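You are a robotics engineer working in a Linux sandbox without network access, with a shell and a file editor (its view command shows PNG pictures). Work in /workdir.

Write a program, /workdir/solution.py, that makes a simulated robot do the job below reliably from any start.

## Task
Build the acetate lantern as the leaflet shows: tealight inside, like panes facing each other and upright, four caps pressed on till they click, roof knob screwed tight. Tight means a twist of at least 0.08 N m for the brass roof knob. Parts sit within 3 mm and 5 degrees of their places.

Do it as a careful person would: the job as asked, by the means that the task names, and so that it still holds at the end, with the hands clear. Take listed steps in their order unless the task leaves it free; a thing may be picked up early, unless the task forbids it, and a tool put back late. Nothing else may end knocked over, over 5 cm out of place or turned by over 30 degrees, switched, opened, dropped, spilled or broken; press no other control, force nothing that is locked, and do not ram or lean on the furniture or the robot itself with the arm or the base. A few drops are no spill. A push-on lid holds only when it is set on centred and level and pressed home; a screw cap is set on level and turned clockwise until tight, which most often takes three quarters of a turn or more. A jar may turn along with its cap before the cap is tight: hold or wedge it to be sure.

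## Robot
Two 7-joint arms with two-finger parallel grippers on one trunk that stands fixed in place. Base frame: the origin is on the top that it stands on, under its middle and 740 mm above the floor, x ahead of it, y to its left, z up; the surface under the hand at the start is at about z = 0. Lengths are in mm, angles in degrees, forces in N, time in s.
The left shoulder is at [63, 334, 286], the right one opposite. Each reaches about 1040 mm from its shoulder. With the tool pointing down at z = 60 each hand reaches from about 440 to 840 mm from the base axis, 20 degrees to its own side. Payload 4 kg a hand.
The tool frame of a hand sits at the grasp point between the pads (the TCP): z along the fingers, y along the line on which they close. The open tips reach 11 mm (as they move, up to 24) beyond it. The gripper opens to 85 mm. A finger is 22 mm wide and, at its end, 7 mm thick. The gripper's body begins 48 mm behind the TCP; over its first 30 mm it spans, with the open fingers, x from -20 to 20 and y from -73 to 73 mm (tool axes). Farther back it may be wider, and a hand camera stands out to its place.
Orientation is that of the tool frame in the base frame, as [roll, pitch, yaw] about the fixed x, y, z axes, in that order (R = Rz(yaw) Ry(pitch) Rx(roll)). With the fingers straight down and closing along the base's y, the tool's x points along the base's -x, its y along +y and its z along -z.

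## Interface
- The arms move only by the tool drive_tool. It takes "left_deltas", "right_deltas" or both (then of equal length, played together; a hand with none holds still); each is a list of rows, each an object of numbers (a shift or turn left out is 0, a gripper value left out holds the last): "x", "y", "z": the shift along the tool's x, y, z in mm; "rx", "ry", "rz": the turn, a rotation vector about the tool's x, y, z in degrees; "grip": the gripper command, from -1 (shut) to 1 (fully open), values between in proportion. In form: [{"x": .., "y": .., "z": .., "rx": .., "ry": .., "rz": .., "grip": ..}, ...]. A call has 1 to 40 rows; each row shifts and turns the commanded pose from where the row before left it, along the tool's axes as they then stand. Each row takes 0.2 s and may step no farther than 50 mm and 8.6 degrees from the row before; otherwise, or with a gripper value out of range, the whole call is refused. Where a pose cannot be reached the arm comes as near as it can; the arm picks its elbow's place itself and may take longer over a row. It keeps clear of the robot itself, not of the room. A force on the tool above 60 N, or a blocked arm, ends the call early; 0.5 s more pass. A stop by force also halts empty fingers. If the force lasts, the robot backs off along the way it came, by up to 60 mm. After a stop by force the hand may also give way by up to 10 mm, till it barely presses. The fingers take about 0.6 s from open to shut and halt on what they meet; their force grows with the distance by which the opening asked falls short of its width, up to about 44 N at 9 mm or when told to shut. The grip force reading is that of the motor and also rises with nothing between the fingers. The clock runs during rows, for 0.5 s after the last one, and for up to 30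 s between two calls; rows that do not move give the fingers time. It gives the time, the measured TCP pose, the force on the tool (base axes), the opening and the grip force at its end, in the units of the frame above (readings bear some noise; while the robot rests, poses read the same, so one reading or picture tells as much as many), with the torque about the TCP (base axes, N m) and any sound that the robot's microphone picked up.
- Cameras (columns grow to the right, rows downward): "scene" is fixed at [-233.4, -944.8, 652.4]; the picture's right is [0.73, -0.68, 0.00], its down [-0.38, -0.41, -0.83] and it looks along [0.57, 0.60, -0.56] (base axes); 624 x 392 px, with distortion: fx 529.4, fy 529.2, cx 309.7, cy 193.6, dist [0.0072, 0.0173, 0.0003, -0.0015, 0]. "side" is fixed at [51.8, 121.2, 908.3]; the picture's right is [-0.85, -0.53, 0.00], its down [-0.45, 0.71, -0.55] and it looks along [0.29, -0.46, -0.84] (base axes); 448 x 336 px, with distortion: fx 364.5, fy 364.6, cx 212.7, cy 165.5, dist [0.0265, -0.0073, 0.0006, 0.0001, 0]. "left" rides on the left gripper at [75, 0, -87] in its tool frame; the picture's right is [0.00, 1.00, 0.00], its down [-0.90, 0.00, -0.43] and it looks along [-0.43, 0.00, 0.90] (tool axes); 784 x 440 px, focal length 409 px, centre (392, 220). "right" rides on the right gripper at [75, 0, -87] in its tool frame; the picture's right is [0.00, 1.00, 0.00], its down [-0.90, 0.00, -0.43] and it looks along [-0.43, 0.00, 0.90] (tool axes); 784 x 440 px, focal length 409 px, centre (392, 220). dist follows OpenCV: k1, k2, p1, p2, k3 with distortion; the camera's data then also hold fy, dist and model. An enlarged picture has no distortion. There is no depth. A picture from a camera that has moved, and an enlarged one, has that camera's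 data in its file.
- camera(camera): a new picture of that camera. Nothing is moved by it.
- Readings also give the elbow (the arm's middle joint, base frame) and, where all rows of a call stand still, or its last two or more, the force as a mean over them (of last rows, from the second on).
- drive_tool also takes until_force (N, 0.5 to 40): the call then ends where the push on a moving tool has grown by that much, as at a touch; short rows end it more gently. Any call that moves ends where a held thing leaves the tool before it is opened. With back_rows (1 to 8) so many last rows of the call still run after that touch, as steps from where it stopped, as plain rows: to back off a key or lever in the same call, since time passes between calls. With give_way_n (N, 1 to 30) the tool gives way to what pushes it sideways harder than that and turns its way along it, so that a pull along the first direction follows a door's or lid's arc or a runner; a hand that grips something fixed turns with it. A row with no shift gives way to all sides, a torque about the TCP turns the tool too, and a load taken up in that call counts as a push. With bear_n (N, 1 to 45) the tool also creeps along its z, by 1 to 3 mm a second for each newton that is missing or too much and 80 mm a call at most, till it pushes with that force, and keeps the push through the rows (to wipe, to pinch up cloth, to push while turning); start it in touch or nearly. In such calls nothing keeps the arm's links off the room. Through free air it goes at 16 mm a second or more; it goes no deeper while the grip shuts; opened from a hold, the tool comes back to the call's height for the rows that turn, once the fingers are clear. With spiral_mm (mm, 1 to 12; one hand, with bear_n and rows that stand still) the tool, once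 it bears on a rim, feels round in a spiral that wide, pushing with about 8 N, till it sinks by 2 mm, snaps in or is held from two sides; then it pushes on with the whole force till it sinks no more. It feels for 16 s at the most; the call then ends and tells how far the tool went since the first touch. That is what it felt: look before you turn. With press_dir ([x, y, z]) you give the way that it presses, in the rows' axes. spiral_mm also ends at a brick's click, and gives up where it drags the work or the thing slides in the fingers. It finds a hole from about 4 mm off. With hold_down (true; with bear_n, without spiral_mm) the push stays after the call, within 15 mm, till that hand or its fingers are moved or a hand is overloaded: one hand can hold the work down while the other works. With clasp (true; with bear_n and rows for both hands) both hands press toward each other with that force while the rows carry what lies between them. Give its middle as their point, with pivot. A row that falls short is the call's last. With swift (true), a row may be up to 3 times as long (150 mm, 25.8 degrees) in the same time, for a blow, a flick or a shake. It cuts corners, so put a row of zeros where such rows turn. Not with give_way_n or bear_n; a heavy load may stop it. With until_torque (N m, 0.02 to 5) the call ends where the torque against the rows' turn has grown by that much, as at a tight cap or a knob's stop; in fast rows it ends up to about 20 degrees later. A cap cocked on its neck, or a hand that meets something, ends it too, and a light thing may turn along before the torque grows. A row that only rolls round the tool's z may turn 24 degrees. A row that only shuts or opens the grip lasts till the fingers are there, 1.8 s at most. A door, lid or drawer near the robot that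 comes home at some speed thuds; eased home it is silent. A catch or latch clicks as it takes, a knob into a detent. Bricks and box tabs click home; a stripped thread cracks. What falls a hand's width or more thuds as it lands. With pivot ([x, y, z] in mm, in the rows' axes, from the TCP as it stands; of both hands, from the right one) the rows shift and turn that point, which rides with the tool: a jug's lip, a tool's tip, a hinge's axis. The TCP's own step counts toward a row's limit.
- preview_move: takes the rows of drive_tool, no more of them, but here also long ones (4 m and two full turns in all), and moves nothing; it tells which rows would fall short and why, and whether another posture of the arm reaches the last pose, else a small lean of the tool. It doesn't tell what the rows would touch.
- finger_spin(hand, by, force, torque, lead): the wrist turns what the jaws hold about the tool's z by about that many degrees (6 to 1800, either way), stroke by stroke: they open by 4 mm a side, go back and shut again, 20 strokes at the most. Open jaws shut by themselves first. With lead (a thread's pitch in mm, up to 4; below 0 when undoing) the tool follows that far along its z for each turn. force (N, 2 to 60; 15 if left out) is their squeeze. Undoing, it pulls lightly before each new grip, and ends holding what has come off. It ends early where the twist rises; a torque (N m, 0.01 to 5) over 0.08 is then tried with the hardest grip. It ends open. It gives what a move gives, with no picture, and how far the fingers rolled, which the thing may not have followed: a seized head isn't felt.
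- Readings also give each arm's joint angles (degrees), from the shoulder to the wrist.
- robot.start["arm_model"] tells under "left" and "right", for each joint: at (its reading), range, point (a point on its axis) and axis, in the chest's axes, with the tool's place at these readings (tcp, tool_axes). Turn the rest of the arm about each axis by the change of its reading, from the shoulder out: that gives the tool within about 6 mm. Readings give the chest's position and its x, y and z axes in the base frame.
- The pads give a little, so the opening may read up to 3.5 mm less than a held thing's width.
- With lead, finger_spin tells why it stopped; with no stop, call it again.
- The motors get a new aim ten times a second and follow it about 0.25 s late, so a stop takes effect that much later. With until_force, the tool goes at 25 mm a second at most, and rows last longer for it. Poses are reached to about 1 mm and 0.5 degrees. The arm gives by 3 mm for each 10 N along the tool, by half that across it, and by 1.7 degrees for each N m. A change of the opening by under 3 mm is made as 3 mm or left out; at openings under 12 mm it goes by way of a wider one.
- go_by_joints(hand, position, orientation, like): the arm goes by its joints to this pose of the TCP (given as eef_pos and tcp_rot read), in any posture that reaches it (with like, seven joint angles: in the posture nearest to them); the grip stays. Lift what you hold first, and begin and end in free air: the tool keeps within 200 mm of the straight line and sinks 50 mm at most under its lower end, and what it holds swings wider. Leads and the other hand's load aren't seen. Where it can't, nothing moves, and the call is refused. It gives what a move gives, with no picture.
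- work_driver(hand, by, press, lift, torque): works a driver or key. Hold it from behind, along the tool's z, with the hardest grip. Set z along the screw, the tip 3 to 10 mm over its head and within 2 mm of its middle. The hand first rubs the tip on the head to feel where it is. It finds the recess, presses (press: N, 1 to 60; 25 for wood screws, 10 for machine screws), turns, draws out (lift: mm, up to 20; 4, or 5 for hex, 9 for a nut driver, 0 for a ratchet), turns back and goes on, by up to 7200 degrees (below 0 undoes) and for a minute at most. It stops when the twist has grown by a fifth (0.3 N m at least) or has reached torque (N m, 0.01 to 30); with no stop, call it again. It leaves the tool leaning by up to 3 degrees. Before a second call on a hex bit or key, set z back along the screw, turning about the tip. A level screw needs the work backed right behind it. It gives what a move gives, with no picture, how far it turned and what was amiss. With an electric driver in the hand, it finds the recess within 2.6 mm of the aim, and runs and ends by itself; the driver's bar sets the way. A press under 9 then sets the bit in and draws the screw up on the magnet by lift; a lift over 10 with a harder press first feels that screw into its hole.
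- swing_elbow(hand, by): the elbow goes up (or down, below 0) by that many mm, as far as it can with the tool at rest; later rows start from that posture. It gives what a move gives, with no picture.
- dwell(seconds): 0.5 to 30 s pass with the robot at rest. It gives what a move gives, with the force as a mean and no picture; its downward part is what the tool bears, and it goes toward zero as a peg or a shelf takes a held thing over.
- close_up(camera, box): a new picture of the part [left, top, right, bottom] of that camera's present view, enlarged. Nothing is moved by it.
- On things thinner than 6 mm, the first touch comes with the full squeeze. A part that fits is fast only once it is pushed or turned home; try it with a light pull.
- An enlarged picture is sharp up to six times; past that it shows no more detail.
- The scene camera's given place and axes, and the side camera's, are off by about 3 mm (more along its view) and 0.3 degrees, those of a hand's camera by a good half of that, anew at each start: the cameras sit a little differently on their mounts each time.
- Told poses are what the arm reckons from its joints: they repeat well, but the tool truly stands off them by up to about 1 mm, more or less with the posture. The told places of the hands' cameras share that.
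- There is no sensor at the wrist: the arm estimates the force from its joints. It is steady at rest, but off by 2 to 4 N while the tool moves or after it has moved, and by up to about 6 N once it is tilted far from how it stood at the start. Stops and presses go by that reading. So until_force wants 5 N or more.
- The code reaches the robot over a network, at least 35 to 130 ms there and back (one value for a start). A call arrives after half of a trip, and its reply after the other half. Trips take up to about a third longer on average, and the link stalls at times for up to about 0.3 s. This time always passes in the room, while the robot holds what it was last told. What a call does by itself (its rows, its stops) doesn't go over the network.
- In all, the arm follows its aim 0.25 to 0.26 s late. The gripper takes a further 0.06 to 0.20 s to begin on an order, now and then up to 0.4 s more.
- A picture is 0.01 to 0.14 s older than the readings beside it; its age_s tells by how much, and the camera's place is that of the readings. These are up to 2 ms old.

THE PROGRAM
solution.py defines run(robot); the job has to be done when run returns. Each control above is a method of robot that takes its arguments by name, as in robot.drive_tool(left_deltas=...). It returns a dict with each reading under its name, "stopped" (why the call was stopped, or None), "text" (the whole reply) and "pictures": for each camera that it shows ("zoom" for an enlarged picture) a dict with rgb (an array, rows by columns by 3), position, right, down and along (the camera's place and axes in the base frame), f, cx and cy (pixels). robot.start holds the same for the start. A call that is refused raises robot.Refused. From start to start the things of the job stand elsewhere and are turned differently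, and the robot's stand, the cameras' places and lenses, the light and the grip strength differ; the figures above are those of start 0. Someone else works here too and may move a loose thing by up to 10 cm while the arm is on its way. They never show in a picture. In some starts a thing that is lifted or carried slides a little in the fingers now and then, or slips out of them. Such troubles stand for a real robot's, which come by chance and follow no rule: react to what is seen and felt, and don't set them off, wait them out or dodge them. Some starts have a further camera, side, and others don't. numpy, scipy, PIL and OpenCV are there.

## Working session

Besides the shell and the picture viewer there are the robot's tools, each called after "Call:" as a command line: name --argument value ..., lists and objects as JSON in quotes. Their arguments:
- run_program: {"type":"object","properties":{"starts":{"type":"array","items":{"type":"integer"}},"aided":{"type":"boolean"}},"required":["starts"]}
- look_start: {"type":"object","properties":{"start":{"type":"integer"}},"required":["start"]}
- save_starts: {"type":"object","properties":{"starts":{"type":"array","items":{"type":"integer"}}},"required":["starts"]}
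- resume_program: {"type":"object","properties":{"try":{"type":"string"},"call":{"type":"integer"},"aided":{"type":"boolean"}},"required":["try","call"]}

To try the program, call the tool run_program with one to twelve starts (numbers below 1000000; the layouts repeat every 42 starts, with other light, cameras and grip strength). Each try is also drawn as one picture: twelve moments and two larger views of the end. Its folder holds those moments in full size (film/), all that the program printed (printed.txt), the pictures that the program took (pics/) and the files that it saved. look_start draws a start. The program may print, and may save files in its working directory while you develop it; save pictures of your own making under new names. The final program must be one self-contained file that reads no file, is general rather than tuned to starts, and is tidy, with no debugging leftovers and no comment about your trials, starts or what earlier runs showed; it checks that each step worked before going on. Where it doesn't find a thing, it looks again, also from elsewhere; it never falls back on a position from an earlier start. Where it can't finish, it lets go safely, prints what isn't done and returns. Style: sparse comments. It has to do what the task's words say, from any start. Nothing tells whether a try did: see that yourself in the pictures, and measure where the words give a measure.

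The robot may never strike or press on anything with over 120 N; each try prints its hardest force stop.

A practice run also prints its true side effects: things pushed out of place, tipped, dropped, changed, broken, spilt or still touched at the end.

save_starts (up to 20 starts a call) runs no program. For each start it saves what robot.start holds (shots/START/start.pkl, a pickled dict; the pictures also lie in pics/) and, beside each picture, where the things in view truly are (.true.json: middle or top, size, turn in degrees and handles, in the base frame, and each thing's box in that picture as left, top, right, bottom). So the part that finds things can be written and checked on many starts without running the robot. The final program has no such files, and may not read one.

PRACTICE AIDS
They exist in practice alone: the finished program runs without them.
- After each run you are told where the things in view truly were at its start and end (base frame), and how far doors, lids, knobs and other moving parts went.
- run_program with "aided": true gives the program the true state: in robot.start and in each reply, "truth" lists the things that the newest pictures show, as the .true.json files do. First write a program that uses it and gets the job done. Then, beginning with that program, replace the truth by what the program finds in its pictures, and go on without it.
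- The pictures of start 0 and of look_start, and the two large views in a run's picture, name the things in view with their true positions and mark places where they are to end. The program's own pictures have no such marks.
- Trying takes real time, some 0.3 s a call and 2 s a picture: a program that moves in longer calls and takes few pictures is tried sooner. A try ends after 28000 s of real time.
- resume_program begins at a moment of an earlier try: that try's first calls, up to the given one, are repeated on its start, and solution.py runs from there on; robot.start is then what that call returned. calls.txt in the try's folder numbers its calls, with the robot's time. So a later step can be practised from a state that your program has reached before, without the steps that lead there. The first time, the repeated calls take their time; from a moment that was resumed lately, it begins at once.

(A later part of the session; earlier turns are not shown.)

```bash
cd /workdir; cat dev/f_plan.py dev/z_debug.py
```

```text
# ---------------------------------------------------------------- planning

LEANS = (0, 8, -8, 15, -15, 22, -22, 30, -30)
STEEP = (38, -38, 46, -46, 54, -54)


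def grasp_pose(hold, lean, side):
    """The tool's pose in a part's frame, with the finger tips' lowest corner at the hold's height."""
    edge = 11.0 if lean >= 0 else -11.0
    corner = (edge * max(0.35, 1 - abs(lean) / 35), side * hold.offset, hold.tips)
    return tool_pose(corner, 0, lean) @ rigid((-edge, 0, -finger_tip(hold.width)))


def likenesses(shape, pose):
    """The poses in which a part looks the same."""
    return [pose @ upright(0, 0, 0, yaw) for yaw in range(0, 360, shape.symmetry or 20)]


def gap(a, b, enough=12.0):
    """Distance between two things, counted up to enough."""
    least = enough
    for solid, other in ((a, b), (b, a)):
        points = carry(inverse(solid.pose) @ other.pose, other.shape.skin)
        corners = solid.shape.corners
        points = points[((points > corners.min(0) - enough) & (points < corners.max(0) + enough)).all(1)]
        if len(points):
            least = min([least] + [body.distance(points).min() for body in solid.shape.solids])
    return least


def clearance(body, obstacles):
    """How near a thing comes to any of the obstacles, counted up to 12 mm."""
    low, high = body.corners.min(0) - 12, body.corners.max(0) + 12
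    return min([12.0] + [gap(body, thing) for thing in obstacles
                         if (thing.corners.min(0) < high).all() and (thing.corners.max(0) > low).all()])


def headroom(things):
    """A height at which a load passes over these things, even if it has slid in the fingers."""
    return 25 + max([60.0] + [thing.corners[:, 2].max() for thing in things])


def seat_leans(shape):
    """The leans of the hand with which a part can be fitted; the knob is turned about the hand's axis."""
    return (0,) if shape is KNOB else LEANS


def lying_hold(part):
    """How a part that has fallen over is gripped: across its waist, from above."""
    width = 2 * part.shape.corners[:, 1].max()
    waist = carry(part.pose, UP * part.shape.hold.waist)[2] - part.corners[:, 2].min()
    return Hold(width, min(85, width + 16), max(1.5, waist - 12))


Stance = collections.namedtuple("Stance", "cost pose way")
Plan = collections.namedtuple("Plan", "cost arm part hold grasp source goal")


class Planner:
    """Weighs the ways to take parts and set them down among the things as they now stand."""

    def __init__(self, arms, obstacles, clutter, shunned):
        self.arms, self.obstacles, self.clutter, self.shunned = arms, obstacles, clutter, shunned
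        self.top = headroom(thing for thing in obstacles if thing.shape.colour)

    def crowding(self, tool, opening):
        """The share of the hand's lowest points that are over something other than the table or a known thing."""
        points = carry(tool, hand(opening).skin)
        cells = cell_of(points[points[:, 2] < 35])
        return self.clutter[tuple(cells.T)].sum() / (len(cells) + 1)

    def stance(self, arm, part, poses, grasp, opening=None, aslant=False):
        """Of a part's poses, the one at which the hand comes down most easily; None if there is none.

        With aslant the hand may also come along its own axis.
        """
        opening = round(opening or part.shape.hold.opening)
        obstacles = [thing for thing in self.obstacles if thing is not part]
        ranked = []
        for pose in poses:
            tool = pose @ grasp
            if arm.slack(tool) < 0 or carry(tool, hand(opening).corners)[:, 2].min() < -0.5:
                continue
            cost = abs(arm.posture(tool)[6]) / 150 + 25 * self.crowding(tool, opening)
            cost += 6 * sum(apart(tool, bad) < 20 and norm(turn_of(inverse(bad) @ tool)) < 18 for bad in self.shunned)
            for way in [UP] + [tool[:3, 2] / tool[2, 2]] * bool(aslant and tilt_of(tool) > 12):
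                slack = min(arm.slack(tool), arm.slack(shifted(tool, way * max(0, self.top - pose[2, 3]))))
                if slack > 0:
                    ranked.append(Stance(cost + 60 / (slack + 3) + norm(way - UP) * 3, pose, way))
        best = None
        for cost, pose, way in sorted(ranked, key=lambda entry: entry.cost):
            if best and cost > best.cost:
                break
            free = 12.0
            for height in (0, 20, 45, 80, 120, self.top - pose[2, 3]):
                lifted = shifted(pose, way * max(0, height))
                free = min(free, clearance(Thing(hand(opening), lifted @ grasp), obstacles))
                if height > 20:
                    free = min(free, 4 + clearance(Thing(part.shape, lifted), [t for t in obstacles if not t.shape.colour]))
                if free < 1.2:
                    break
            else:
                cost += 8 / free - 8 / 12
                if best is None or cost < best.cost:
                    best = Stance(cost, pose, way)
        return best

    def carries(self, parts, goals, leans=LEANS):
        """For each part and each goal, the easiest way to bring it there with one grip: {(i, j): Plan}."""
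        shape, plans = parts[0].shape, {}
        for lean, arm, side in itertools.product(leans, self.arms, (1, -1) if shape.hold.offset else (0,)):
            effort = abs(lean) / 8 + (0.5 if arm.parked else 0)
            pairs = [(i, j) for i in range(len(parts)) for j in range(len(goals))
                     if (i, j) not in plans or plans[i, j].cost > effort + 3]
            grasp = grasp_pose(shape.hold, lean, side)
            sources = {i: self.stance(arm, parts[i], likenesses(shape, levelled(parts[i].pose)), grasp,
                                      aslant=shape.height < 70) for i in {i for i, _ in pairs}}
            targets = {j: self.stance(arm, parts[0], likenesses(shape, goals[j]), grasp)
                       for j in {j for i, j in pairs if sources[i]}}
            for i, j in pairs:
                if sources[i] and targets[j]:
                    cost = effort + sources[i].cost + targets[j].cost
                    if (i, j) not in plans or cost < plans[i, j].cost:
                        plans[i, j] = Plan(cost, arm, parts[i], shape.hold, grasp, sources[i], j)
        return plans

    def pairing(self, parts, goals):
        """The carry to begin with when every part is to reach a goal of its own; None if none is possible."""
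        plans = self.carries(parts, goals, seat_leans(parts[0].shape))
        costs = [[plans[i, j].cost if (i, j) in plans else 200 for j in range(len(goals))] for i in range(len(parts))]
        chosen = [plans[pair] for pair in zip(*linear_sum_assignment(costs)) if pair in plans]
        return max(chosen, key=lambda plan: plan.cost if plan.cost < 12 else -plan.cost, default=None)

    def spots(self, shape, count=10):
        """Poses on the bare table with room for a part and the fingers, spread over where the arms work well."""
        free = (~self.clutter).astype(np.uint8)
        for thing in self.obstacles:
            free[::2, ::2][thing.distance(CHART[::2, ::2] + UP * 8) < 0] = 0
        room = cv2.distanceTransform(np.pad(free, 1), cv2.DIST_L2, 3)[1:-1, 1:-1] * CELL
        wide = (room > shape.radius + 28) & (CHART[..., 0] < 500)

        def awkwardness(place):
            slacks = [arm.slack(tool_pose(place + UP * 20, np.degrees(np.arctan2(*(place - arm.shoulder)[1::-1]))))
                      for arm in self.arms]
            return abs(place[1]) / 60 - min(max(slacks), 25) - min(room[tuple(cell_of(place))], 110) / 6

        spots = []
        for place in sorted(CHART[::10, ::10][wide[::10, ::10]], key=awkwardness):
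            if len(spots) < count and all(norm(place - other[:3, 3]) > 70 for other in spots):
                spots.append(upright(*place))
        return spots

    def stages(self, shape, goals):
        """Spots from which a part can be brought to one of the goals, the best first."""
        stand_ins = [Thing(shape, spot) for spot in self.spots(shape) if shape not in PANES.values()]
        plans = self.carries(stand_ins, goals, seat_leans(shape)).values() if stand_ins else []
        return [thing.pose for thing in dict.fromkeys(plan.part for plan in sorted(plans, key=lambda p: p.cost))][:6]

    def staging(self, parts, goals):
        """A carry to a spot, for parts that cannot get to their goals with one grip."""
        plans = self.carries(parts, self.stages(parts[0].shape, goals), LEANS + STEEP).values()
        return min((plan._replace(goal=None) for plan in plans), key=lambda plan: plan.cost, default=None)

    def release(self, arm, part, held, opening, spots):
        """Where to let go of a part so that it comes out as near upright as can be: a stance and its tilt."""
        axis = held[:3, 2]
        ideal = -np.degrees(np.arctan2(axis[0], -axis[2]))
        for short in np.arange(0, 1 if part.shape is POST else 101, 10):
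            lean = ideal - np.sign(ideal) * short
            if not -72 < lean < 55:
                continue
            pose = tool_pose((0, 0, 0), 0, lean) @ held
            lowest = carry(pose, part.shape.corners)[:, 2].min()
            floor = min(lowest, carry(pose @ inverse(held), hand(round(opening)).corners)[:, 2].min())
            pose = shifted(pose, -np.r_[carry(pose, UP * part.shape.hold.waist)[:2], floor])
            for spot in spots * bool(lowest - floor < 6):
                poses = [spot @ upright(0, 0, 0, yaw) @ pose for yaw in range(0, 360, 30)]
                if target := self.stance(arm, part, poses, inverse(held), opening):
                    return target, short
        return None, None

    def righting(self, part, spots):
        """The grip on a fallen part by which it can be turned farthest towards upright."""
        hold, frame, plans = lying_hold(part), footing(part), []
        for lean, arm, yaw in itertools.product((0, 15, 30, -15, -30, -45), self.arms, (0, 180)):
            grasp = grasp_pose(hold, lean, 0)
            source = self.stance(arm, part, [frame @ upright(0, 0, 0, yaw)], grasp, hold.opening, aslant=True)
            if source:
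                target, tilt = self.release(arm, part, inverse(source.pose @ grasp) @ part.pose, hold.opening, spots)
                if target:
                    cost = abs(lean) / 8 + source.cost + target.cost + max(0, tilt - 20) / 2 + tilt / 10
                    plans.append(Plan(cost, arm, part, hold, grasp, source, None))
        return min(plans, key=lambda plan: plan.cost, default=None)

    def rehearse(self, base, place, steps):
        """The cost of the hardest carry of the job, with the base moved to that place."""
        things, worst = [thing for thing in self.obstacles if thing is not base] + [Thing(BASE, place)], 0.0
        for seats in steps:
            shape, goals = seats[0].shape, [place @ seat.pose for seat in seats]
            parts = [thing for thing in things if thing.shape is shape and not thing.fallen]
            while parts and goals:
                planner = Planner(self.arms, things, self.clutter, [])
                plan = planner.pairing(parts, goals) or planner.staging(parts, goals)
                if plan is None:
                    return np.inf
                parts.remove(plan.part)
                things[things.index(plan.part)] = Thing(shape, goals.pop(plan.goal or 0))
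                worst = max(worst, plan.cost * (plan.goal is not None))
        return worst

    def better_place(self, base, steps):
        """A place near by to which the base can slide, if the job cannot be done where it stands; else None."""
        if self.rehearse(base, base.pose, steps) < np.inf:
            return None
        others = [thing for thing in self.obstacles if thing is not base]
        least, places = min(6.0, clearance(base, others) - 0.5), []
        for reach, heading, yaw in itertools.product((0, 25, 45, 75), range(0, 360, 30), (0, 25, -25)):
            place = shifted(base.pose @ upright(0, 0, 0, yaw), carry(upright(0, 0, 0, heading), (reach, 0, 0)))
            way = [Thing(BASE, blend(base.pose, place, share)) for share in (0.3, 0.6, 1)]
            if (reach or not heading) and all(clearance(thing, others) > least for thing in way):
                room = min(apart(thing.pose, place) for thing in others if thing.shape in (ARM_BASE, POLE))
                places.append((room - 60 * (reach > 45) - abs(yaw) / 10, 5 * (reach > 45) + abs(yaw) / 15, place))
        costs = [(self.rehearse(base, place, steps) + effort, place)
                 for _, effort, place in sorted(places, key=lambda entry: -entry[0])[:8]]
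        log("   places", np.array([[c, *ps(inverse(base.pose) @ p)[[0, 1, 5]]] for c, p in costs])) #dbg
        cost, place = min(costs, key=lambda entry: entry[0], default=(np.inf, None))
        return place if cost < np.inf else None


import pickle, time, os, glob, warnings #dbg
warnings.filterwarnings("ignore", message="Gimbal") #dbg
np.set_printoptions(precision=2, suppress=True, linewidth=170) #dbg
def ps(T): return np.r_[T[:3,3],Rotation.from_matrix(T[:3,:3]).as_euler('xyz',degrees=True)] #dbg
_n=[0]; _f=open('log.txt','w') #dbg
def log(*a): #dbg
    s=' '.join(('%.2f'%x if isinstance(x,float) else '['+' '.join('%.2f'%v for v in x.ravel())+']' if isinstance(x,np.ndarray) else str(x)) for x in a) #dbg
    _f.write(s+'\n'); _f.flush() #dbg
def debug(tag,views,things,others,*info): #dbg
    views=views if isinstance(views,list) else [views] #dbg
    for k,view in enumerate(views): #dbg
        _n[0]+=1 #dbg
        pickle.dump(dict(tag=tag,png=cv2.imencode('.png',view.rgb)[1],f=view.f,c=view.centre+.5,tool=view.tool,mount=inverse(view.tool)@view.camera,opening=view.opening,grey=view.grey,things=[(t.shape.name,t.pose) for t in things],others=[(t.shape.name,t.pose) for t in others if t not in things]),open('d%03d.pkl'%_n[0],'wb')) #dbg
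    log(' ',_n[0],tag,things[0].shape.name if things else '',*info) #dbg
_s=[0] #dbg
def dump_survey(views,job): #dbg
    _s[0]+=1 #dbg
    pickle.dump(dict(views=[(cv2.imencode('.png',v.rgb)[1],v.f,v.centre+.5,v.tool,inverse(v.tool)@v.camera,v.opening,v.grey,[(t.shape.name,t.pose) for t in v.nearby[1:]]) for v in views],built={k:(t.shape.name,t.pose) for k,t in job.built.items()},loads=[a.load.shape.name for a in job.arms if a.load]),open('s%02d.pkl'%_s[0],'wb')) #dbg
def _shapes(): return {s.name:s for s in [v for v in globals().values() if isinstance(v,Shape)]+list(PANES.values())} #dbg
def _enc(t): return (t.shape.name,t.pose,np.ptp(t.shape.corners[:,1])) #dbg
def _dec(e): return leaflet(e[1][1,3]-e[2]/2,e[1][1,3]+e[2]/2) if e[0]=='leaflet' else Thing(_shapes()[e[0]],e[1]) #dbg
def dump_state(job): #dbg
    t=max(a.reply['t'] for a in job.arms) #dbg
    arms=[{**{k:v for k,v in a.__dict__.items() if k not in('robot','load','reply')},'load':a.load and _enc(a.load),'reply':{k:v for k,v in a.reply.items() if k!='pictures'}} for a in job.arms] #dbg
    d={k:v for k,v in job.__dict__.items() if k not in('robot','arms','fixed','backdrop','loose','spurned','built')} #dbg
    pickle.dump(dict(arms=arms,plain=d,lists={k:[_enc(x) for x in getattr(job,k)] for k in('fixed','backdrop','loose','spurned')},built={k:_enc(v) for k,v in job.built.items()}),open('j%07.1f.pkl'%t,'wb')) #dbg
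    log('state',t) #dbg
def load_state(f,robot): #dbg
    d=pickle.load(open(f,'rb')); job=Job.__new__(Job); job.robot=robot; job.__dict__.update(d['plain']); job.arms=[] #dbg
    for k,v in d['lists'].items(): setattr(job,k,[_dec(e) for e in v]) #dbg
    job.built={k:_dec(e) for k,e in d['built'].items()} #dbg
    for e in d['arms']: #dbg
        a=Arm.__new__(Arm); a.__dict__.update(e); a.robot=robot; a.load=e['load'] and _dec(e['load']); job.arms.append(a) #dbg
    return job #dbg
def resumed(robot): #dbg
    if robot.start['t']<1: return False #dbg
    cfg=open('/workdir/resume.txt').read() #dbg
    folder,code=cfg.split('\n',1) #dbg
    f=min(glob.glob('/workdir/runs/%s/j*.pkl'%folder),key=lambda f:abs(float(os.path.basename(f)[1:-4])-robot.start['t'])) #dbg
    log('resume',f,robot.start['t']) #dbg
    exec(code,dict(globals(),job=load_state(f,robot),robot=robot)) #dbg
    return True #dbg
```

```bash
cd /workdir; sed -n 1,300p dev/g_job.py
```

```text
# ---------------------------------------------------------------- the job

# depth: how far a part goes down from where it would touch its guides' rims; play: how high it may read when home
Seat = collections.namedtuple("Seat", "name shape pose depth play guides")
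POST_SPREAD = 0.2       # posts go this far outward in their sockets, which leaves the panes more room
RETRIES = [(0, 0), (0, 0), (0.8, 0), (-0.8, 0), (0, 0.7), (0, -0.7), (1.5, 0), (-1.5, 0), (0.8, 0.8), (-0.8, -0.8),
           (0.8, -0.8), (-0.8, 0.8)]
PATIENCE = 12
KNOB_TORQUE, KNOB_PITCH = 0.12, 1.0
POSTS = [f"post {n + 1}" for n in range(4)]
STEPS = [
    [Seat("tealight", TEALIGHT, upright(0, 0, DECK), 7.5, 4.5, ["base"])],
    [Seat(POSTS[n], POST, upright(*CORNERS[n, :2], DECK - SOCKET), SOCKET, 6, ["base"]) for n in range(4)],
    *[[Seat(f"pane {n + 1}", PANES[colour], upright(0, 0, DECK, 90 * n) @ upright(0, PITCH), EAVES - DECK, 30,
            [POSTS[n], POSTS[(n + 1) % 4]]) for n in sides] for colour, sides in (("green", (0, 2)), ("red", (1, 3)))],
    [Seat("top frame", FRAME, upright(0, 0, EAVES), 19, 5, POSTS)],
    [Seat(f"cap {n + 1}", CAP, upright(*CORNERS[n, :2], EAVES + 10), 8.4, 5.8, [POSTS[n]]) for n in range(4)],
    [Seat("roof", ROOF, upright(0, 0, EAVES + 3), 7, 4, ["top frame"])],
    [Seat("knob", KNOB, upright(0, 0, EAVES + 53), 11, 13, ["roof"])],
]


def crown(thing, depth=21):
    """The corners of a thing's upper part."""
    corners = thing.shape.corners
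    return carry(thing.pose, corners[corners[:, 2] > thing.shape.height - depth])


def around(points, margin):
    return np.vstack([points + margin * np.array(way) for way in ((1, 0, 0), (-1, 0, 0), (0, 1, 0), (0, -1, 0))])


class Fitting:
    """Brings an arm's load into its seat and makes it fast."""

    def __init__(self, job, arm, seat, target):
        self.job, self.arm, self.seat, self.part = job, arm, seat, arm.load
        self.guides = [job.built[name] for name in seat.guides]
        self.likeness = inverse(job.goal(seat)) @ target
        self.doubt_z = 0.7

    @property
    def goal(self):
        return self.job.goal(self.seat) @ self.likeness

    @property
    def height(self):
        return self.part.place[2] - self.goal[2, 3]

    def off(self): return ps(inverse(self.goal) @ self.part.pose) #dbg

    def tool(self, height, aside=(0, 0)):
        return self.goal @ upright(*aside, height) @ inverse(self.arm.held)

    def lower(self, height, aside=(0, 0), force=6, step=1.3):
        """Goes down to a height; tells whether the part touched on the way."""
        touched = self.height > height - 4 and self.arm.feel(self.tool(height, aside), force, step)
        log("lower", height, touched, self.off(), self.arm.force) #dbg
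        return touched

    def approach(self):
        job, arm, depth = self.job, self.arm, self.seat.depth
        job.travel(arm, job.vantage(arm, at_height(self.goal, job.top()) @ inverse(arm.held), self.guides))
        job.find_guides(arm, self.guides)
        above = at_height(self.tool(0), arm.aim[2, 3])
        arm.follow(between(arm.aim, above) + between(above, self.tool(min(self.height, depth + 35))))
        if self.lower(depth + 9, step=3):
            self.back_off()

    def sight(self):
        """Measures the part in the fingers and its guides in one picture."""
        job, rim = self.job, carry(self.goal, UP * self.seat.depth)[None]
        view = self.arm.look(np.vstack([around(self.part.corners, 4), around(rim, 32)]))
        job.find_load(self.arm, view, self.doubt_z)
        before = self.guides[0].pose.copy() #dbg
        doubt = 0.1 if self.part.shape is FRAME else 0.8
        share = fit(self.guides, [view], (doubt, doubt, 0, 0, 0, doubt / 8), None, job.things())
        debug("near", view, self.guides, job.things(), share, ps(inverse(before) @ self.guides[0].pose)) #dbg
        log("sight", self.off()) #dbg

    def descend(self, aside):
        """Goes down until the part touches."""
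        depth = self.seat.depth
        if self.lower(depth + 3, aside, step=3):
            return
        self.arm.settle(0.45)
        if self.lower(depth - 5, aside):
            return
        if self.part.shape is FRAME:
            # the pins have shoulders, on which the frame would stay without some circling
            angles = np.linspace(0, 6 * np.pi, 30)
            circling = [self.tool(12 - 0.45 * a, np.add(aside, (np.cos(a), np.sin(a))) * min(1, a)) for a in angles]
            if self.arm.drive(circling, until_force=9):
                return
        if self.height < 9 or not self.lower(4, force=9, step=5):
            outward = carry(inverse(self.goal), self.job.built["base"].place)[:2] * -POST_SPREAD / PITCH
            self.lower(-6, outward * (self.part.shape is POST))

    def is_home(self):
        """Tells whether the part went in; a cap is pressed till it clicks."""
        arm, shape = self.arm, self.part.shape
        if self.height > self.seat.play:
            return False
        if shape is FRAME:
            arm.ease()
            self.sight()
            return self.part.corners[:, 2].max() - self.goal[2, 3] - shape.height < 6.5
        if shape is CAP:
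            for force in (26, 34, 40):
                if not arm.clicked:
                    arm.feel(raised(arm.aim, -22), force, 2)
                    log("press", force, arm.clicked, self.off(), arm.force) #dbg
                    arm.ease()
            return arm.clicked
        return True

    def back_off(self):
        """Lifts the part off what it touched; a touch on the rim tells how low it hangs in the fingers."""
        arm, depth = self.arm, self.seat.depth
        if self.height > depth - 3:
            arm.held, self.doubt_z = arm.held @ upright(0, 0, depth - self.height), 0.1
            self.part.pose = arm.pose @ arm.held
        arm.move(raised(arm.aim, 7 + (max(0, depth - self.height) if depth < 20 else 0)), step=4)

    def screw(self):
        """Turns the knob until the twist rises, and once more to see that it turns no farther."""
        arm = self.arm
        for _ in range(7):
            reply = arm.read(arm.robot.finger_spin(hand=arm.name, by=1800, force=20, torque=KNOB_TORQUE, lead=KNOB_PITCH))
            arm.aim = arm.pose
            log("spin", ps(arm.pose), reply["stopped"], reply["fingers rolled"], reply["strokes"], "t", reply["t"]) #dbg
            if "rose to the torque" in (reply["stopped"] or "") and reply["fingers rolled"] < 30:
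                return True
        return False

    def run(self):
        job, arm, part = self.job, self.arm, self.part
        self.approach()
        arm.clicked = False
        for aside in RETRIES:
            self.sight()
            self.descend(aside)
            if self.is_home():
                break
            self.back_off()
        else:
            job.shunned.append(self.tool(0))
            raise Trouble(f"the {part.shape.name} does not go in")
        fast = part.shape is not KNOB or self.screw()
        arm.ease()
        job.let_go(arm)
        if not fast:
            raise Trouble("the knob does not get tight")
        if not job.inspect(arm, self.seat):
            raise Trouble(f"the {part.shape.name} did not stay in its place")


class Job:
    def __init__(self, robot):
        self.robot = robot
        self.arms = [Arm(robot, name) for name in ("left", "right")]
        self.fixed = [Thing(ARM_BASE, upright(*arm.shoulder[:2])) for arm in self.arms] + [Thing(POLE, np.eye(4))]
        self.backdrop, self.clutter = [], None
        self.loose, self.built = [], {}
        self.spurned, self.shunned = [], []     # finds that were not borne out, and tool poses that failed

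    def things(self, *but):
        return [thing for thing in self.loose + list(self.built.values()) if thing not in but]

    def top(self):
        return headroom(self.things())

    def planner(self):
        return Planner(self.arms, self.fixed + self.backdrop + self.things(), self.clutter, self.shunned)

    def open_seats(self):
        return [seats for step in STEPS if (seats := [seat for seat in step if seat.name not in self.built])]

    # ------------------------------------------------------------ moving about

    def comfort(self, arm, poses):
        """Above 0 if the arm reaches these poses with the hand clear of the robot and the backdrop."""
        hands = [Thing(hand(round(arm.width)), pose) for pose in poses]
        return min(*map(arm.slack, poses), *(clearance(body, self.fixed + self.backdrop) - 5 for body in hands))

    def travel(self, arm, pose, opening=None):
        for other in self.arms:
            if other is not arm and not other.parked:
                self.park(other)
        self.swing(arm, pose, opening)

    def swing(self, arm, pose, opening=None):
        """Goes up, over everything that stands about, and down to pose."""
        def aloft(tool):
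            points = carry(tool, hand(2).corners)
            if arm.load:
                points = np.vstack([points, carry(tool @ arm.held, arm.load.shape.corners)])
            return raised(tool, max(0.0, self.top() - points[:, 2].min()))

        start, end = aloft(arm.aim), aloft(pose)
        way = arm.arc(start, end)
        if self.comfort(arm, way) < min(0, self.comfort(arm, [start, end])) - 2:
            first, second = aloft(arm.eased(start)), aloft(arm.eased(end))
            way = max(way, arm.arc(start, first) + arm.arc(first, second) + arm.arc(second, end),
                      key=lambda poses: self.comfort(arm, poses))
            log("detour", len(way), self.comfort(arm, way)) #dbg
        rise = (between(arm.aim, start) + [start]) * bool(start[2, 3] > arm.aim[2, 3] + 1)
        fall = ([end] + between(end, pose)) * bool(end[2, 3] > pose[2, 3] + 1)
        arm.follow(rise + way + fall, None if arm.load else opening)
        arm.straighten()

    def park(self, arm):
        self.swing(arm, arm.lookout(60 * arm.outward), 85)
        arm.parked = True

    def unfold(self):
        for arm in self.arms:
            arm.move(at_height(arm.aim, 380))
        for arm in self.arms[::-1]:
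            arm.jump(arm.lookout(-60))
        self.arms[1].parked = True

    def withdraw(self):
        """Takes the hands up from wherever they were stopped."""
        for arm in self.arms:
            arm.read(self.robot.dwell(seconds=0.5))
            arm.aim = arm.pose
            if not arm.parked:
                if not arm.load:
                    arm.grip(min(85, max(arm.width + 8, arm.opening)))
                below = arm.aim[2, 3] - arm.load.corners[:, 2].min() if arm.load else 25
                height = max(arm.aim[2, 3] + 20, self.top() + below + 10)
                if arm.drive(between(arm.aim, at_height(arm.aim, height), 15)):
                    arm.drive(arm.arc(arm.aim, at_height(arm.eased(arm.aim), height + 40)))

    # ------------------------------------------------------------ looking over the table

    def survey(self):
        """Looks over the table until the lantern and all parts that it still lacks are found."""
        views = []
        for headings in ((-60, -20, 20, 60), (40, 0, -40, -85)):
            for arm in self.arms:
                fresh = []
                for heading in headings:
                    self.travel(arm, arm.lookout(heading), 85)
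                    arm.parked = heading == 60 * arm.outward
                    fresh.append(arm.look())
                if arm.grey is None:
                    arm.grey = grey_of(fresh)
                for view in fresh:
                    view.grey = arm.grey
                views += fresh
            dump_survey(views, self) #dbg
            if self.take_stock(Chart(views), len(views) > 8):
                break
        if "base" not in self.built:
            raise Trouble("the lantern's base is not to be seen")

    def take_stock(self, chart, thorough):
        """Finds the lantern and the loose parts; tells whether all are there."""
        wanted = collections.Counter(seat.shape for seats in self.open_seats() for seat in seats)
        wanted.subtract(arm.load.shape for arm in self.arms if arm.load)
        chart.cover(self.fixed)
        self.backdrop = [Thing(WALL, np.eye(4)), *chart.leaflets()]
        self.find_base(chart)
        racks = chart.search(collections.Counter([PANE_RACK]), [PANE_RACK])
        racks += chart.search(collections.Counter([POST_RACK]), [POST_RACK])
        self.loose = racks + [part for rack in racks for part in chart.racked(wanted, rack, self.spurned)]
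        self.loose += chart.search(wanted, [FRAME, ROOF, POST], self.spurned)
        self.loose += chart.search(wanted, [TEALIGHT, CAP, KNOB], self.spurned)
        self.clutter = chart.clutter()
        for shape in list(+wanted) * thorough:
            self.loose += chart.strays(wanted, shape, self.spurned)
        log("STOCK missing", [(s.name, n) for s, n in wanted.items() if n > 0], [(t.shape.name, ps(t.pose).round()) for t in self.loose if t.fallen]) #dbg
        return "base" in self.built and not +wanted

    def find_base(self, chart):
        if not self.built:
            for base in chart.search(collections.Counter([BASE]), [BASE]):
                self.built["base"] = base
            return
        lantern = list(self.built.values())
        known = [thing.pose for thing in lantern]
        best = None
        for move in [np.eye(4)] + self.base_moves(chart):
            for thing, pose in zip(lantern, known):
                thing.pose = move @ pose
            share = fit(lantern, chart.views, (6, 6, 0, 0, 0, 4), {0: 8, 1: 8, 5: 5}, chart.known)
            log("   lantern", ps(lantern[0].pose), share) #dbg
            if best is None or share > best[0] + 0.03:
                best = share, [thing.pose for thing in lantern]
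        for thing, pose in zip(lantern, best[1]):
            thing.pose = pose
        chart.cover(lantern)

    def base_moves(self, chart):
        """Moves that would bring the lantern to where its base or top frame shows."""
        part = self.built.get("top frame", self.built["base"])
```

```bash
cd /workdir; sed -n 300,600p dev/g_job.py
```

```text
        part = self.built.get("top frame", self.built["base"])
        was = levelled(part.pose)
        return [pose @ inverse(was) for thing in chart.candidates(part.shape, upright(0, 0, was[2, 3]), 3)
                for pose in likenesses(part.shape, thing.pose)
                if apart(pose, was) < 160 and abs(wrap(yaw_of(pose) - yaw_of(was))) < 70]

    # ------------------------------------------------------------ looking closely

    def look_twice(self, arm, points):
        """Pictures from beside the hand's place, where a pane does not show edge on, and from the place itself."""
        place = arm.aim
        arm.move(max((shifted(place, side * place[:3, 1]) for side in (80, -80, 50, -50)),
                     key=lambda pose: min(2, self.comfort(arm, [pose]))))
        beside = arm.look(points)
        arm.move(place)
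        return [beside, arm.look(points)]

    def find_part(self, part, views):
        """Measures a loose part, which may lean in its rack or lie otherwise than was thought."""
        shape, others = part.shape, self.things(part)

        def trial(pose, turn, tilt=0.0):
            part.pose = pose
            share = fit([part], views, (4, 4, 0.5, tilt, 0, max(turn, 3 * bool(shape.symmetry))),
                        {0: 7, 1: 7, 5: turn} if turn else {0: 7, 1: 7}, others, raised(footing(part), 7))
            colour = agreement(part, views, others)
            return share + 0.3 * colour - 0.05 * part.fallen, share, colour, part.pose

        before, stand = part.pose, footing(part)
        if shape in PANES.values():
            trials = [trial(before @ rigid((0, 0, 7), (tilt, 0, 0)) @ upright(0, 0, -7), 0, 0.7) for tilt in (-2, -1, 0, 1, 2)]
        else:
            trials = [trial(before, 12 * part.fallen)]
        if shape.falls and (part.fallen or trials[0][1] < 0.85):
            turns = range(0, 360, 24) if shape is not POST else [0] * part.fallen
            trials += [trial(stand @ upright(0, 0, 0, yaw) @ shape.lying(tilt), 12) for tilt in shape.falls for yaw in turns]
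            trials += [trial(stand, 0)]
        _, share, colour, part.pose = max(trials, key=lambda entry: entry[0])
        debug("take", views, [part], others, share, colour, ps(inverse(before) @ part.pose), np.sort([t[0] for t in trials])[::-1][:5]) #dbg
        if share < 0.65 or colour < 0.2:
            self.spurned.append(Thing(shape, before))
            raise Trouble(f"the {shape.name} is not where it was")

    def find_lantern(self, views, others=()):
        group = list(self.built.values())
        before = group[0].pose.copy() #dbg
        share = fit(group, views, (4, 4, 0.3, 0, 0, 2), {0: 5, 1: 5}, [*self.things(), *others])
        debug("lantern", views, group, [*self.things(), *others], share, ps(inverse(before) @ group[0].pose)) #dbg
        if share < 0.5:
            raise Trouble("the lantern is not where it was")

    def find_guides(self, arm, guides):
        """Measures the lantern, and in it each of the parts that will guide the next."""
        view = arm.look(around(np.vstack([crown(guide) for guide in guides]), 25))
        self.find_lantern([view])
        for guide in guides:
            if guide.shape is not BASE:
                before = guide.pose.copy() #dbg
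                share = fit([guide], [view], (0.6, 0.6, 0, 0.2, 0.2, 1), None, self.things(), raised(guide.pose, guide.shape.height - 15))
                debug("guide", view, [guide], self.things(), share, ps(inverse(before) @ guide.pose)) #dbg
        if len(guides) == 4: log("pins", carry(inverse(self.goal(STEPS[4][0])), [carry(g.pose, UP * 125) for g in guides])[:, :2] - CORNERS[:, :2]) #dbg

    def find_load(self, arm, view, doubt_z):
        """Measures how the load sits in the fingers; it may have slid down, and the frame may have tipped."""
        load, shape, seen = arm.load, arm.load.shape, view.tool @ arm.held
        side = np.sign(inverse(arm.held)[1, 3])
        grip = rigid((0, side * shape.hold.offset, min(shape.hold.tips + 10, shape.height / 2 + shape.hold.tips)))
        doubt = np.array([1, 0.3, doubt_z, 0.1, 0.3, 0.2 * bool(shape.symmetry)])
        guesses = [(np.eye(4), doubt)]
        if shape in PANES.values():
            doubt[0] = 0.3
        else:
            guesses += [(upright(0, 0, -drop), np.maximum(doubt, (0, 0, 1.5, 0, 0, 0)))
                        for drop in np.arange(3, min(25, shape.height - shape.hold.tips), 3)]
        if shape is FRAME:
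            guesses += [(rigid(turn=(rx, ry, 0)), np.maximum(doubt, (0, 0, 1, 1.5, 1.5, 0)))
                        for rx in (-6, -3, 0, 3, 6) for ry in (-3, 0, 3)]
        trials = []
        for change, doubt in guesses:
            load.pose = seen @ grip @ change @ inverse(grip)
            share = fit([load], [view], doubt, {0: 2 * doubt[0], 1: 1, 2: 2 * bool(doubt[2] > 1)}, self.things(),
                        load.pose @ grip, nearby=1)
            trials.append((share - 0.06 * bool(trials), load.pose))
            if trials[0][0] > 0.9:
                break
        share, load.pose = max(trials, key=lambda trial: trial[0])
        debug("load", view, [load], self.things(), share, ps(inverse(seen) @ load.pose), np.array([t[0] for t in trials]), "t", arm.reply["t"]) #dbg
        arm.held = inverse(view.tool) @ load.pose
        view.nearby[1].pose = load.pose

    def inspect(self, arm, seat):
        """Looks from two sides whether a part sits in the seat, and if so counts it as built."""
        part = Thing(seat.shape, self.goal(seat))
        views = self.look_twice(arm, around(np.vstack([part.corners, *(crown(self.built[name]) for name in seat.guides)]), 8))
        self.find_lantern(views, [part])
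        trials = []
        for height in (0, 5, 10):
            part.pose = raised(self.goal(seat), height)
            share = fit([part], views, (1.5, 1.5, 1.5, 0.05, 0.05, 2 * bool(part.shape.symmetry)), {0: 2, 1: 2, 2: 2}, self.things())
            trials.append((share - 0.05 * bool(height), part.pose))
        share, part.pose = max(trials, key=lambda trial: trial[0])
        off = (inverse(self.goal(seat)) @ part.pose)[:3, 3]
        debug("check", views, [part], self.things(), share, agreement(part, views, self.things()), off, np.array([t[0] for t in trials])) #dbg
        if share < 0.6 or norm(off) > 3.5:
            return False
        self.built[seat.name] = part
        part.pose = at_height(part.pose, self.goal(seat)[2, 3])
        return True

    def vantage(self, arm, hover, guides):
        """A pose near hover from which the camera sees the guides past the fingers and their load."""
        sights = [crown(guide) for guide in guides]
        opening = round(arm.width) if arm.load else 85
        best = None
        for ahead, aside, up in itertools.product((0, 35, 70), (0, 40, -40, 85, -85, 130, -130), (0, 45)):
            tool = shifted(hover, carry(upright(0, 0, 0, yaw_of(hover)), (ahead, aside, up)))
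            if self.comfort(arm, [tool]) < 0:
                continue
            view = View(BLANK, tool, arm.mount, opening, load=arm.load and Thing(arm.load.shape, tool @ arm.held))
            seen = [min(0.75, view.clear(points, view.nearby, 3).mean()) for points in sights]
            merit = min(seen) + np.mean(seen) - norm(np.array([ahead, aside, up])) / 250
            if best is None or merit > best[0]:
                best = merit, tool
        return best[1] if best else hover

    def goal(self, seat):
        """Where a part is to end, going by the parts that guide it."""
        nominal = levelled(self.built["base"].pose) @ seat.pose
        if seat.guides == ["base"]:
            return nominal
        places = np.array([carry(self.built[name].pose, (0, 0, self.built[name].shape.height - 15))
                           for name in seat.guides])
        if len(places) == 1:
            yaw = wrap(yaw_of(self.built[seat.guides[0]].pose) - yaw_of(nominal), 90)
        else:
            spokes = carry(inverse(nominal), places) - carry(inverse(nominal), places.mean(0))
            yaw = np.mean(wrap(np.degrees(np.arctan2(spokes[:, 1], spokes[:, 0])), 45))
        return upright(*places.mean(0)[:2], nominal[2, 3], yaw_of(nominal) + yaw)

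    # ------------------------------------------------------------ handling parts

    def seize(self, plan):
        """Grips a part; tells False, without touching it, if it lies otherwise than planned."""
        arm, part, hold, (_, stand, way) = plan.arm, plan.part, plan.hold, plan.source
        if not part.fallen:
            part.pose = stand
        expected, tool = part.pose, stand @ plan.grasp
        self.travel(arm, shifted(tool, way * max(60, self.top() + 20 - tool[2, 3])), hold.opening)
        points = around(part.corners, 14 + 10 * part.fallen)
        twice = part.fallen or part.shape in PANES.values()
        self.find_part(part, self.look_twice(arm, points) if twice else [arm.look(points)])
        if part.pose[:3, 2] @ expected[:3, 2] < 0.97:
            return False
        stand = at_height(footing(part) @ inverse(footing(Thing(part.shape, expected))) @ stand, stand[2, 3])
        tool = stand @ plan.grasp
        self.shunned.append(tool)
        arm.move(shifted(tool, way * (arm.aim[2, 3] - tool[2, 3])))
        poised = shifted(tool, way * (part.corners[:, 2].max() - stand[2, 3] - hold.tips + 12))
        blocked = arm.feel(poised, 9)
        if not blocked:
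            arm.correct(poised)
        if blocked or arm.feel(tool, 9):
            log("blocked", blocked, ps(inverse(tool) @ arm.pose), arm.force, arm.reply["stopped"]) #dbg
            raise Trouble(f"the fingers met something on their way down to the {part.shape.name}")
        arm.held = inverse(arm.pose) @ (part.pose if part.fallen else stand)
        arm.held[1, 3] = plan.grasp[1, 3]
        width = arm.grip(0)
        log("grip", width, "err", ps(inverse(tool) @ arm.pose), arm.force, "t", arm.reply["t"]) #dbg
        if not least_width(part.shape) < width < hold.width + 2:
            raise Trouble(f"the fingers missed the {part.shape.name}")
        self.shunned.pop()
        arm.load = part
        return True

    def lift(self, arm, way):
        self.loose.remove(arm.load)
        arm.move(shifted(arm.aim, way * 22), step=8)
        if way is not UP:
            arm.move(shifted(arm.aim, way * max(0, self.top() - arm.load.place[2])))

    def make_room(self):
        """Slides the empty base a little if, where it stands, some part could not be fitted."""
        base, planner = self.built["base"], self.planner()
        place = planner.better_place(base, [step for step in STEPS if step[0].shape is not KNOB])
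        plan = place is not None and planner.carries([base], [place]).get((0, 0))
        if plan:
            log("== slide base", ps(base.pose), ps(place), plan.arm.name, round(lean_of(plan.grasp))) #dbg
            move = place @ inverse(base.pose)
            self.seize(plan)
            blocked = plan.arm.feel(move @ plan.arm.aim, 12)
            self.let_go(plan.arm)
            self.find_lantern([plan.arm.look()])
            if blocked:
                raise Trouble("the base does not slide")

    def let_go(self, arm):
        part, arm.load = arm.load, None
        arm.grip(max(part.shape.hold.opening, arm.width + 12))
        arm.move(raised(arm.aim, max(70, headroom(self.things() + [part]) + 20 - arm.aim[2, 3])))
        return part

    def set_down(self, arm, pose):
        """Stands the load on the table."""
        self.travel(arm, raised(pose, self.top()) @ inverse(arm.held))
        self.find_load(arm, arm.look(around(arm.load.corners, 25)), 0.7)
        if not arm.feel(raised(pose, 10) @ inverse(arm.held), 6):
            arm.feel(raised(pose, -5) @ inverse(arm.held), 6, 1.3)
        arm.ease()
        part = self.let_go(arm)
        part.pose = at_height(footing(part), 0)
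        self.loose.append(part)

    # ------------------------------------------------------------ the whole job

    def choose(self, seats):
        """The next part to take for these seats, and how."""
        shape, goals, planner = seats[0].shape, [self.goal(seat) for seat in seats], self.planner()
        parts = [thing for thing in self.loose if thing.shape is shape]
        if not parts:
            raise Trouble(f"no {shape.name} is to be seen")
        fallen = [part for part in parts if part.fallen]
        if fallen:
            plan = planner.righting(fallen[0], planner.stages(shape, goals))
        else:
            plan = planner.pairing(parts, goals) or planner.staging(parts, goals)
        if plan is None:
            raise Trouble(f"the {shape.name} is out of reach")
        return plan

    def deliver(self, arm, seats):
        """Brings the load to the first seat that it can reach, or else to a spot where it can be gripped better."""
        part, planner, grasp = arm.load, self.planner(), inverse(arm.held)
        goals = [self.goal(seat) for seat in seats]
        for seat, goal in zip(seats, goals):
            if part.shape is not KNOB or tilt_of(grasp) < 5:
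                if target := planner.stance(arm, part, likenesses(part.shape, goal), grasp):
                    return Fitting(self, arm, seat, target.pose).run()
        spots = planner.stages(part.shape, goals)
        target, tilt = planner.release(arm, part, arm.held, arm.width + 12, spots)
        if target is None:
            raise Trouble(f"there is no place for the {part.shape.name}")
        log("stage", ps(target.pose), tilt) #dbg
        return self.set_down(arm, target.pose)

    def advance(self, seats):
        dump_state(self) #dbg
        arm = next((arm for arm in self.arms if arm.load), None)
        if arm is None:
            plan = self.choose(seats)
            arm = plan.arm
            log("==", seats[plan.goal or 0].name if plan.goal is not None else seats[0].shape.name, arm.name, round(lean_of(plan.grasp)), round(plan.cost, 1), plan.source.way, "t", arm.reply["t"]) #dbg
            if plan.goal is not None:
                seats = [seats[plan.goal]]
            if plan.part.shape is FRAME:
                self.survey_posts(arm, seats[0])
            if not self.seize(plan):
                return
            self.lift(arm, plan.source.way)
        self.deliver(arm, seats)

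    def survey_posts(self, arm, seat):
        guides = [self.built[name] for name in seat.guides]
        offset = self.goal(seat)[:2, 3] - arm.shoulder[:2]
        hover = tool_pose((*self.goal(seat)[:2, 3], self.top() + 45), np.degrees(np.arctan2(offset[1], offset[0])))
        self.travel(arm, self.vantage(arm, hover, guides), 85)
        self.find_guides(arm, guides)

    def work(self):
        self.survey()
        if len(self.built) == 1 and not any(arm.load for arm in self.arms):
            self.make_room()
        for _ in range(60):
            if self.open_seats():
                self.advance(self.open_seats()[0])

    def build(self):
        self.unfold()
        for attempt in range(PATIENCE):
            try:
                if attempt:
                    self.withdraw()
                self.work()
                break
            except (Trouble, self.robot.Refused) as trouble:
                log("TROUBLE", trouble) #dbg
                dump_state(self) #dbg
                print(f"Trying again: {trouble}.")
                if "to be seen" in str(trouble) or "is out of reach" in str(trouble) or attempt > 4: break #dbg
        for arm in self.arms:
            with contextlib.suppress(Trouble):
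                self.park(arm)
        log("END", [seat.name for seats in self.open_seats() for seat in seats]) #dbg


def run(robot):
    if resumed(robot): return #dbg
    Job(robot).build()
```

```bash
cd /workdir; cat dev/t15.py dev/t14.py; grep -n "TROUBLE\|==\|detour\|elbow" runs/031_start6/log.txt | tail -40; cat callat.sh; cat resume.txt; ls runs | tail -20
```

```text
# offline planning of whole jobs from the truth
for f in 'a_geom b_shapes c_vision c2_find d_arm f_plan g_job dbg sim'.split(): exec(open(f'/workdir/dev/{f}.py').read())
sys.path.append("."); import truth_tab, time
def log(*a): pass
def setup(n):
    job=Job(FakeRobot(n)); T=from_truth(truth_tab.things(n)); job.built['base']=next(t for t in T if t.shape is BASE); job.loose=[t for t in T if t.shape is not BASE]
    job.clutter=~((CHART[...,0]>20)&(CHART[...,0]<600)&(CHART[...,1]<420)&(CHART[...,1]>min(t.place[1] for t in T)-60))
    y=job.built['base'].place[1]
    job.backdrop=[Thing(WALL,np.eye(4)),leaflet(y-200,y+200)]
    return job
if __name__=='__main__':
  for n in map(int,sys.argv[1:]):
    job=setup(n); out=[]; t0=time.time()
    while job.open_seats():
        seats=job.open_seats()[0]; shape=seats[0].shape
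        parts=[t for t in job.loose if t.shape is shape]
        if not parts: break
        goals=[job.goal(s) for s in seats]; P=job.planner(); plan=P.pairing(parts,goals)
        if plan is None:
            if os.environ.get('WHY'):
                print(n,shape.name,'base',ps(job.built['base'].pose)[[0,1,5]].round(),'parts',[ps(p.pose)[[0,1,5]].round() for p in parts],'goals',[g[:2,3].round() for g in goals])
                for arm in job.arms:
                    for nm,poses in [('src',levelled(p.pose)) for p in parts]+[('tgt',g) for g in goals]:
                        print('  ',arm.name,nm,[l for l in LEANS+STEEP if P.stance(arm,parts[0],likenesses(shape,poses),grasp_pose(shape.hold,l,0),aslant=nm=='src')], 'slack',round(max(arm.slack(q@grasp_pose(shape.hold,l,0)) for q in likenesses(shape,poses) for l in LEANS)))
            pl=P.staging(parts,goals)
            out.append(f'{shape.name}:'+('STAGE' if pl else 'NONE')+str(parts[0].place[:2].round())); part,j=(pl.part if pl else parts[0]),0
        else:
            part,j=plan.part,plan.goal; out.append(f'{plan.arm.name[0]}{lean_of(plan.grasp):.0f}/{plan.cost:.0f}')
        part.pose=goals[j]; job.loose.remove(part); job.built[seats[j].name]=part
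    print(n,'%.0fs'%(time.time()-t0),' '.join(o for o in out if ':' in o or not os.environ.get('BRIEF')),flush=True)
# offline stock-taking on saved surveys
for f in 'a_geom b_shapes c_vision c2_find d_arm f_plan g_job dbg sim'.split(): exec(open(f'/workdir/dev/{f}.py').read())
sys.path.append("."); import truth_tab, time
VERB='-v' in sys.argv
def log(*a):
    if VERB or a[0].startswith('STOCK'): print(*[round(x,2) if isinstance(x,float) else x for x in a])
for run in [a for a in sys.argv[1:] if a!='-v']:
    n=int(run.split('start')[1])
    V=[v for t,v in load_views(f'runs/{run}/survey.pkl')]
    for idx in((0,4,5),(1,2,3)):
        g=grey_of([V[i] for i in idx])
        for i in idx: V[i].grey=g
    T=from_truth(truth_tab.things(n%42))
    job=Job(FakeRobot(n)); t0=time.time(); job.take_stock(Chart(V),True); print(run,'time %.1f'%(time.time()-t0))
    for t in job.things():
        c=[o for o in T if o.shape is t.shape]
        print(' ',t.shape.name,np.array(t.proof),'%.1f'%min([apart(o.pose,t.pose) for o in c]) if c else t.place,end=';')
    print()
54:== tealight left 15 7.60 [0.00 0.00 1.00] t 32.40
83:== post 2 left 8 5.70 [0.00 0.00 1.00] t 138.20
97:== post 4 right 0 5.50 [0.00 0.00 1.00] t 82.50
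111:== post 3 left 0 5.30 [0.00 0.00 1.00] t 179.70
125:== post 1 right 0 4.80 [0.00 0.00 1.00] t 227.00
139:== pane 3 left 0 5.60 [0.00 0.00 1.00] t 273.50
156:== pane 1 right 0 5.80 [0.00 0.00 1.00] t 320.10
172:== pane 2 left 0 5.50 [0.00 0.00 1.00] t 371.00
188:== pane 4 right 0 5.50 [0.00 0.00 1.00] t 424.30
205:== top frame right 0 3.60 [0.00 0.00 1.00] t 524.20
274:== cap 2 left 15 8.20 [0.00 0.00 1.00] t 475.30
275:TROUBLE no way round the shoulder
277:TROUBLE no way round the shoulder
279:TROUBLE no way round the shoulder
281:TROUBLE no way round the shoulder
283:TROUBLE no way round the shoulder
285:TROUBLE no way round the shoulder
# usage: callat.sh run pattern  -> the call numbers at which the states before matching lines were saved
grep -v cand runs/$1/log.txt | awk -v p="$2" '/^state/{t=$2} $0~p{print t, $0}' | cut -c1-60 | while read t rest; do echo "$(awk -v t=$t '($2-t)^2<0.003{n=$1} END{print n}' runs/$1/calls.txt) t=$t $rest"; done
031_start16
def home(self):
    arm=self.arm
    if self.height>self.seat.play: return False
    arm.ease(); part=arm.load; arm.load=None; goal=self.goal
    arm.grip(29); arm.move(raised(arm.aim,30)); arm.grip(0)
    lean=lean_of(arm.aim); yaw=yaw_of(arm.aim)
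    def tool(h): return tool_pose(goal[:3,3]+UP*(17+h),yaw,lean)@rigid((0,0,-finger_tip(0)))
    arm.move(tool(10)); arm.correct(tool(10))
    log('touch',arm.feel(tool(-4),6,1.3), ps(inverse(tool(0))@arm.pose),arm.force, 'aim',ps(inverse(tool(0))@arm.aim))
    base=arm.aim
    for k in range(1,12):
        arm.drive([raised(base,-1.5*k)]*2)
        log(k,ps(inverse(tool(0))@arm.pose),arm.force,arm.clicked)
        if arm.force[2]>32: break
    arm.move(raised(base,20)); debug('after',arm.look(around(part.corners,20)),[],[])
    raise SystemExit
Fitting.is_home=home
try: job.advance(job.open_seats()[0])
except SystemExit: pass
028_start24
028_start30
028_start33
028_start4
028_start9
029_start17
030_start17
031_start0
031_start15
031_start16
031_start17
031_start23
031_start3
031_start30
031_start4
031_start5
031_start6
031_start7
031_start9
032_start16
```

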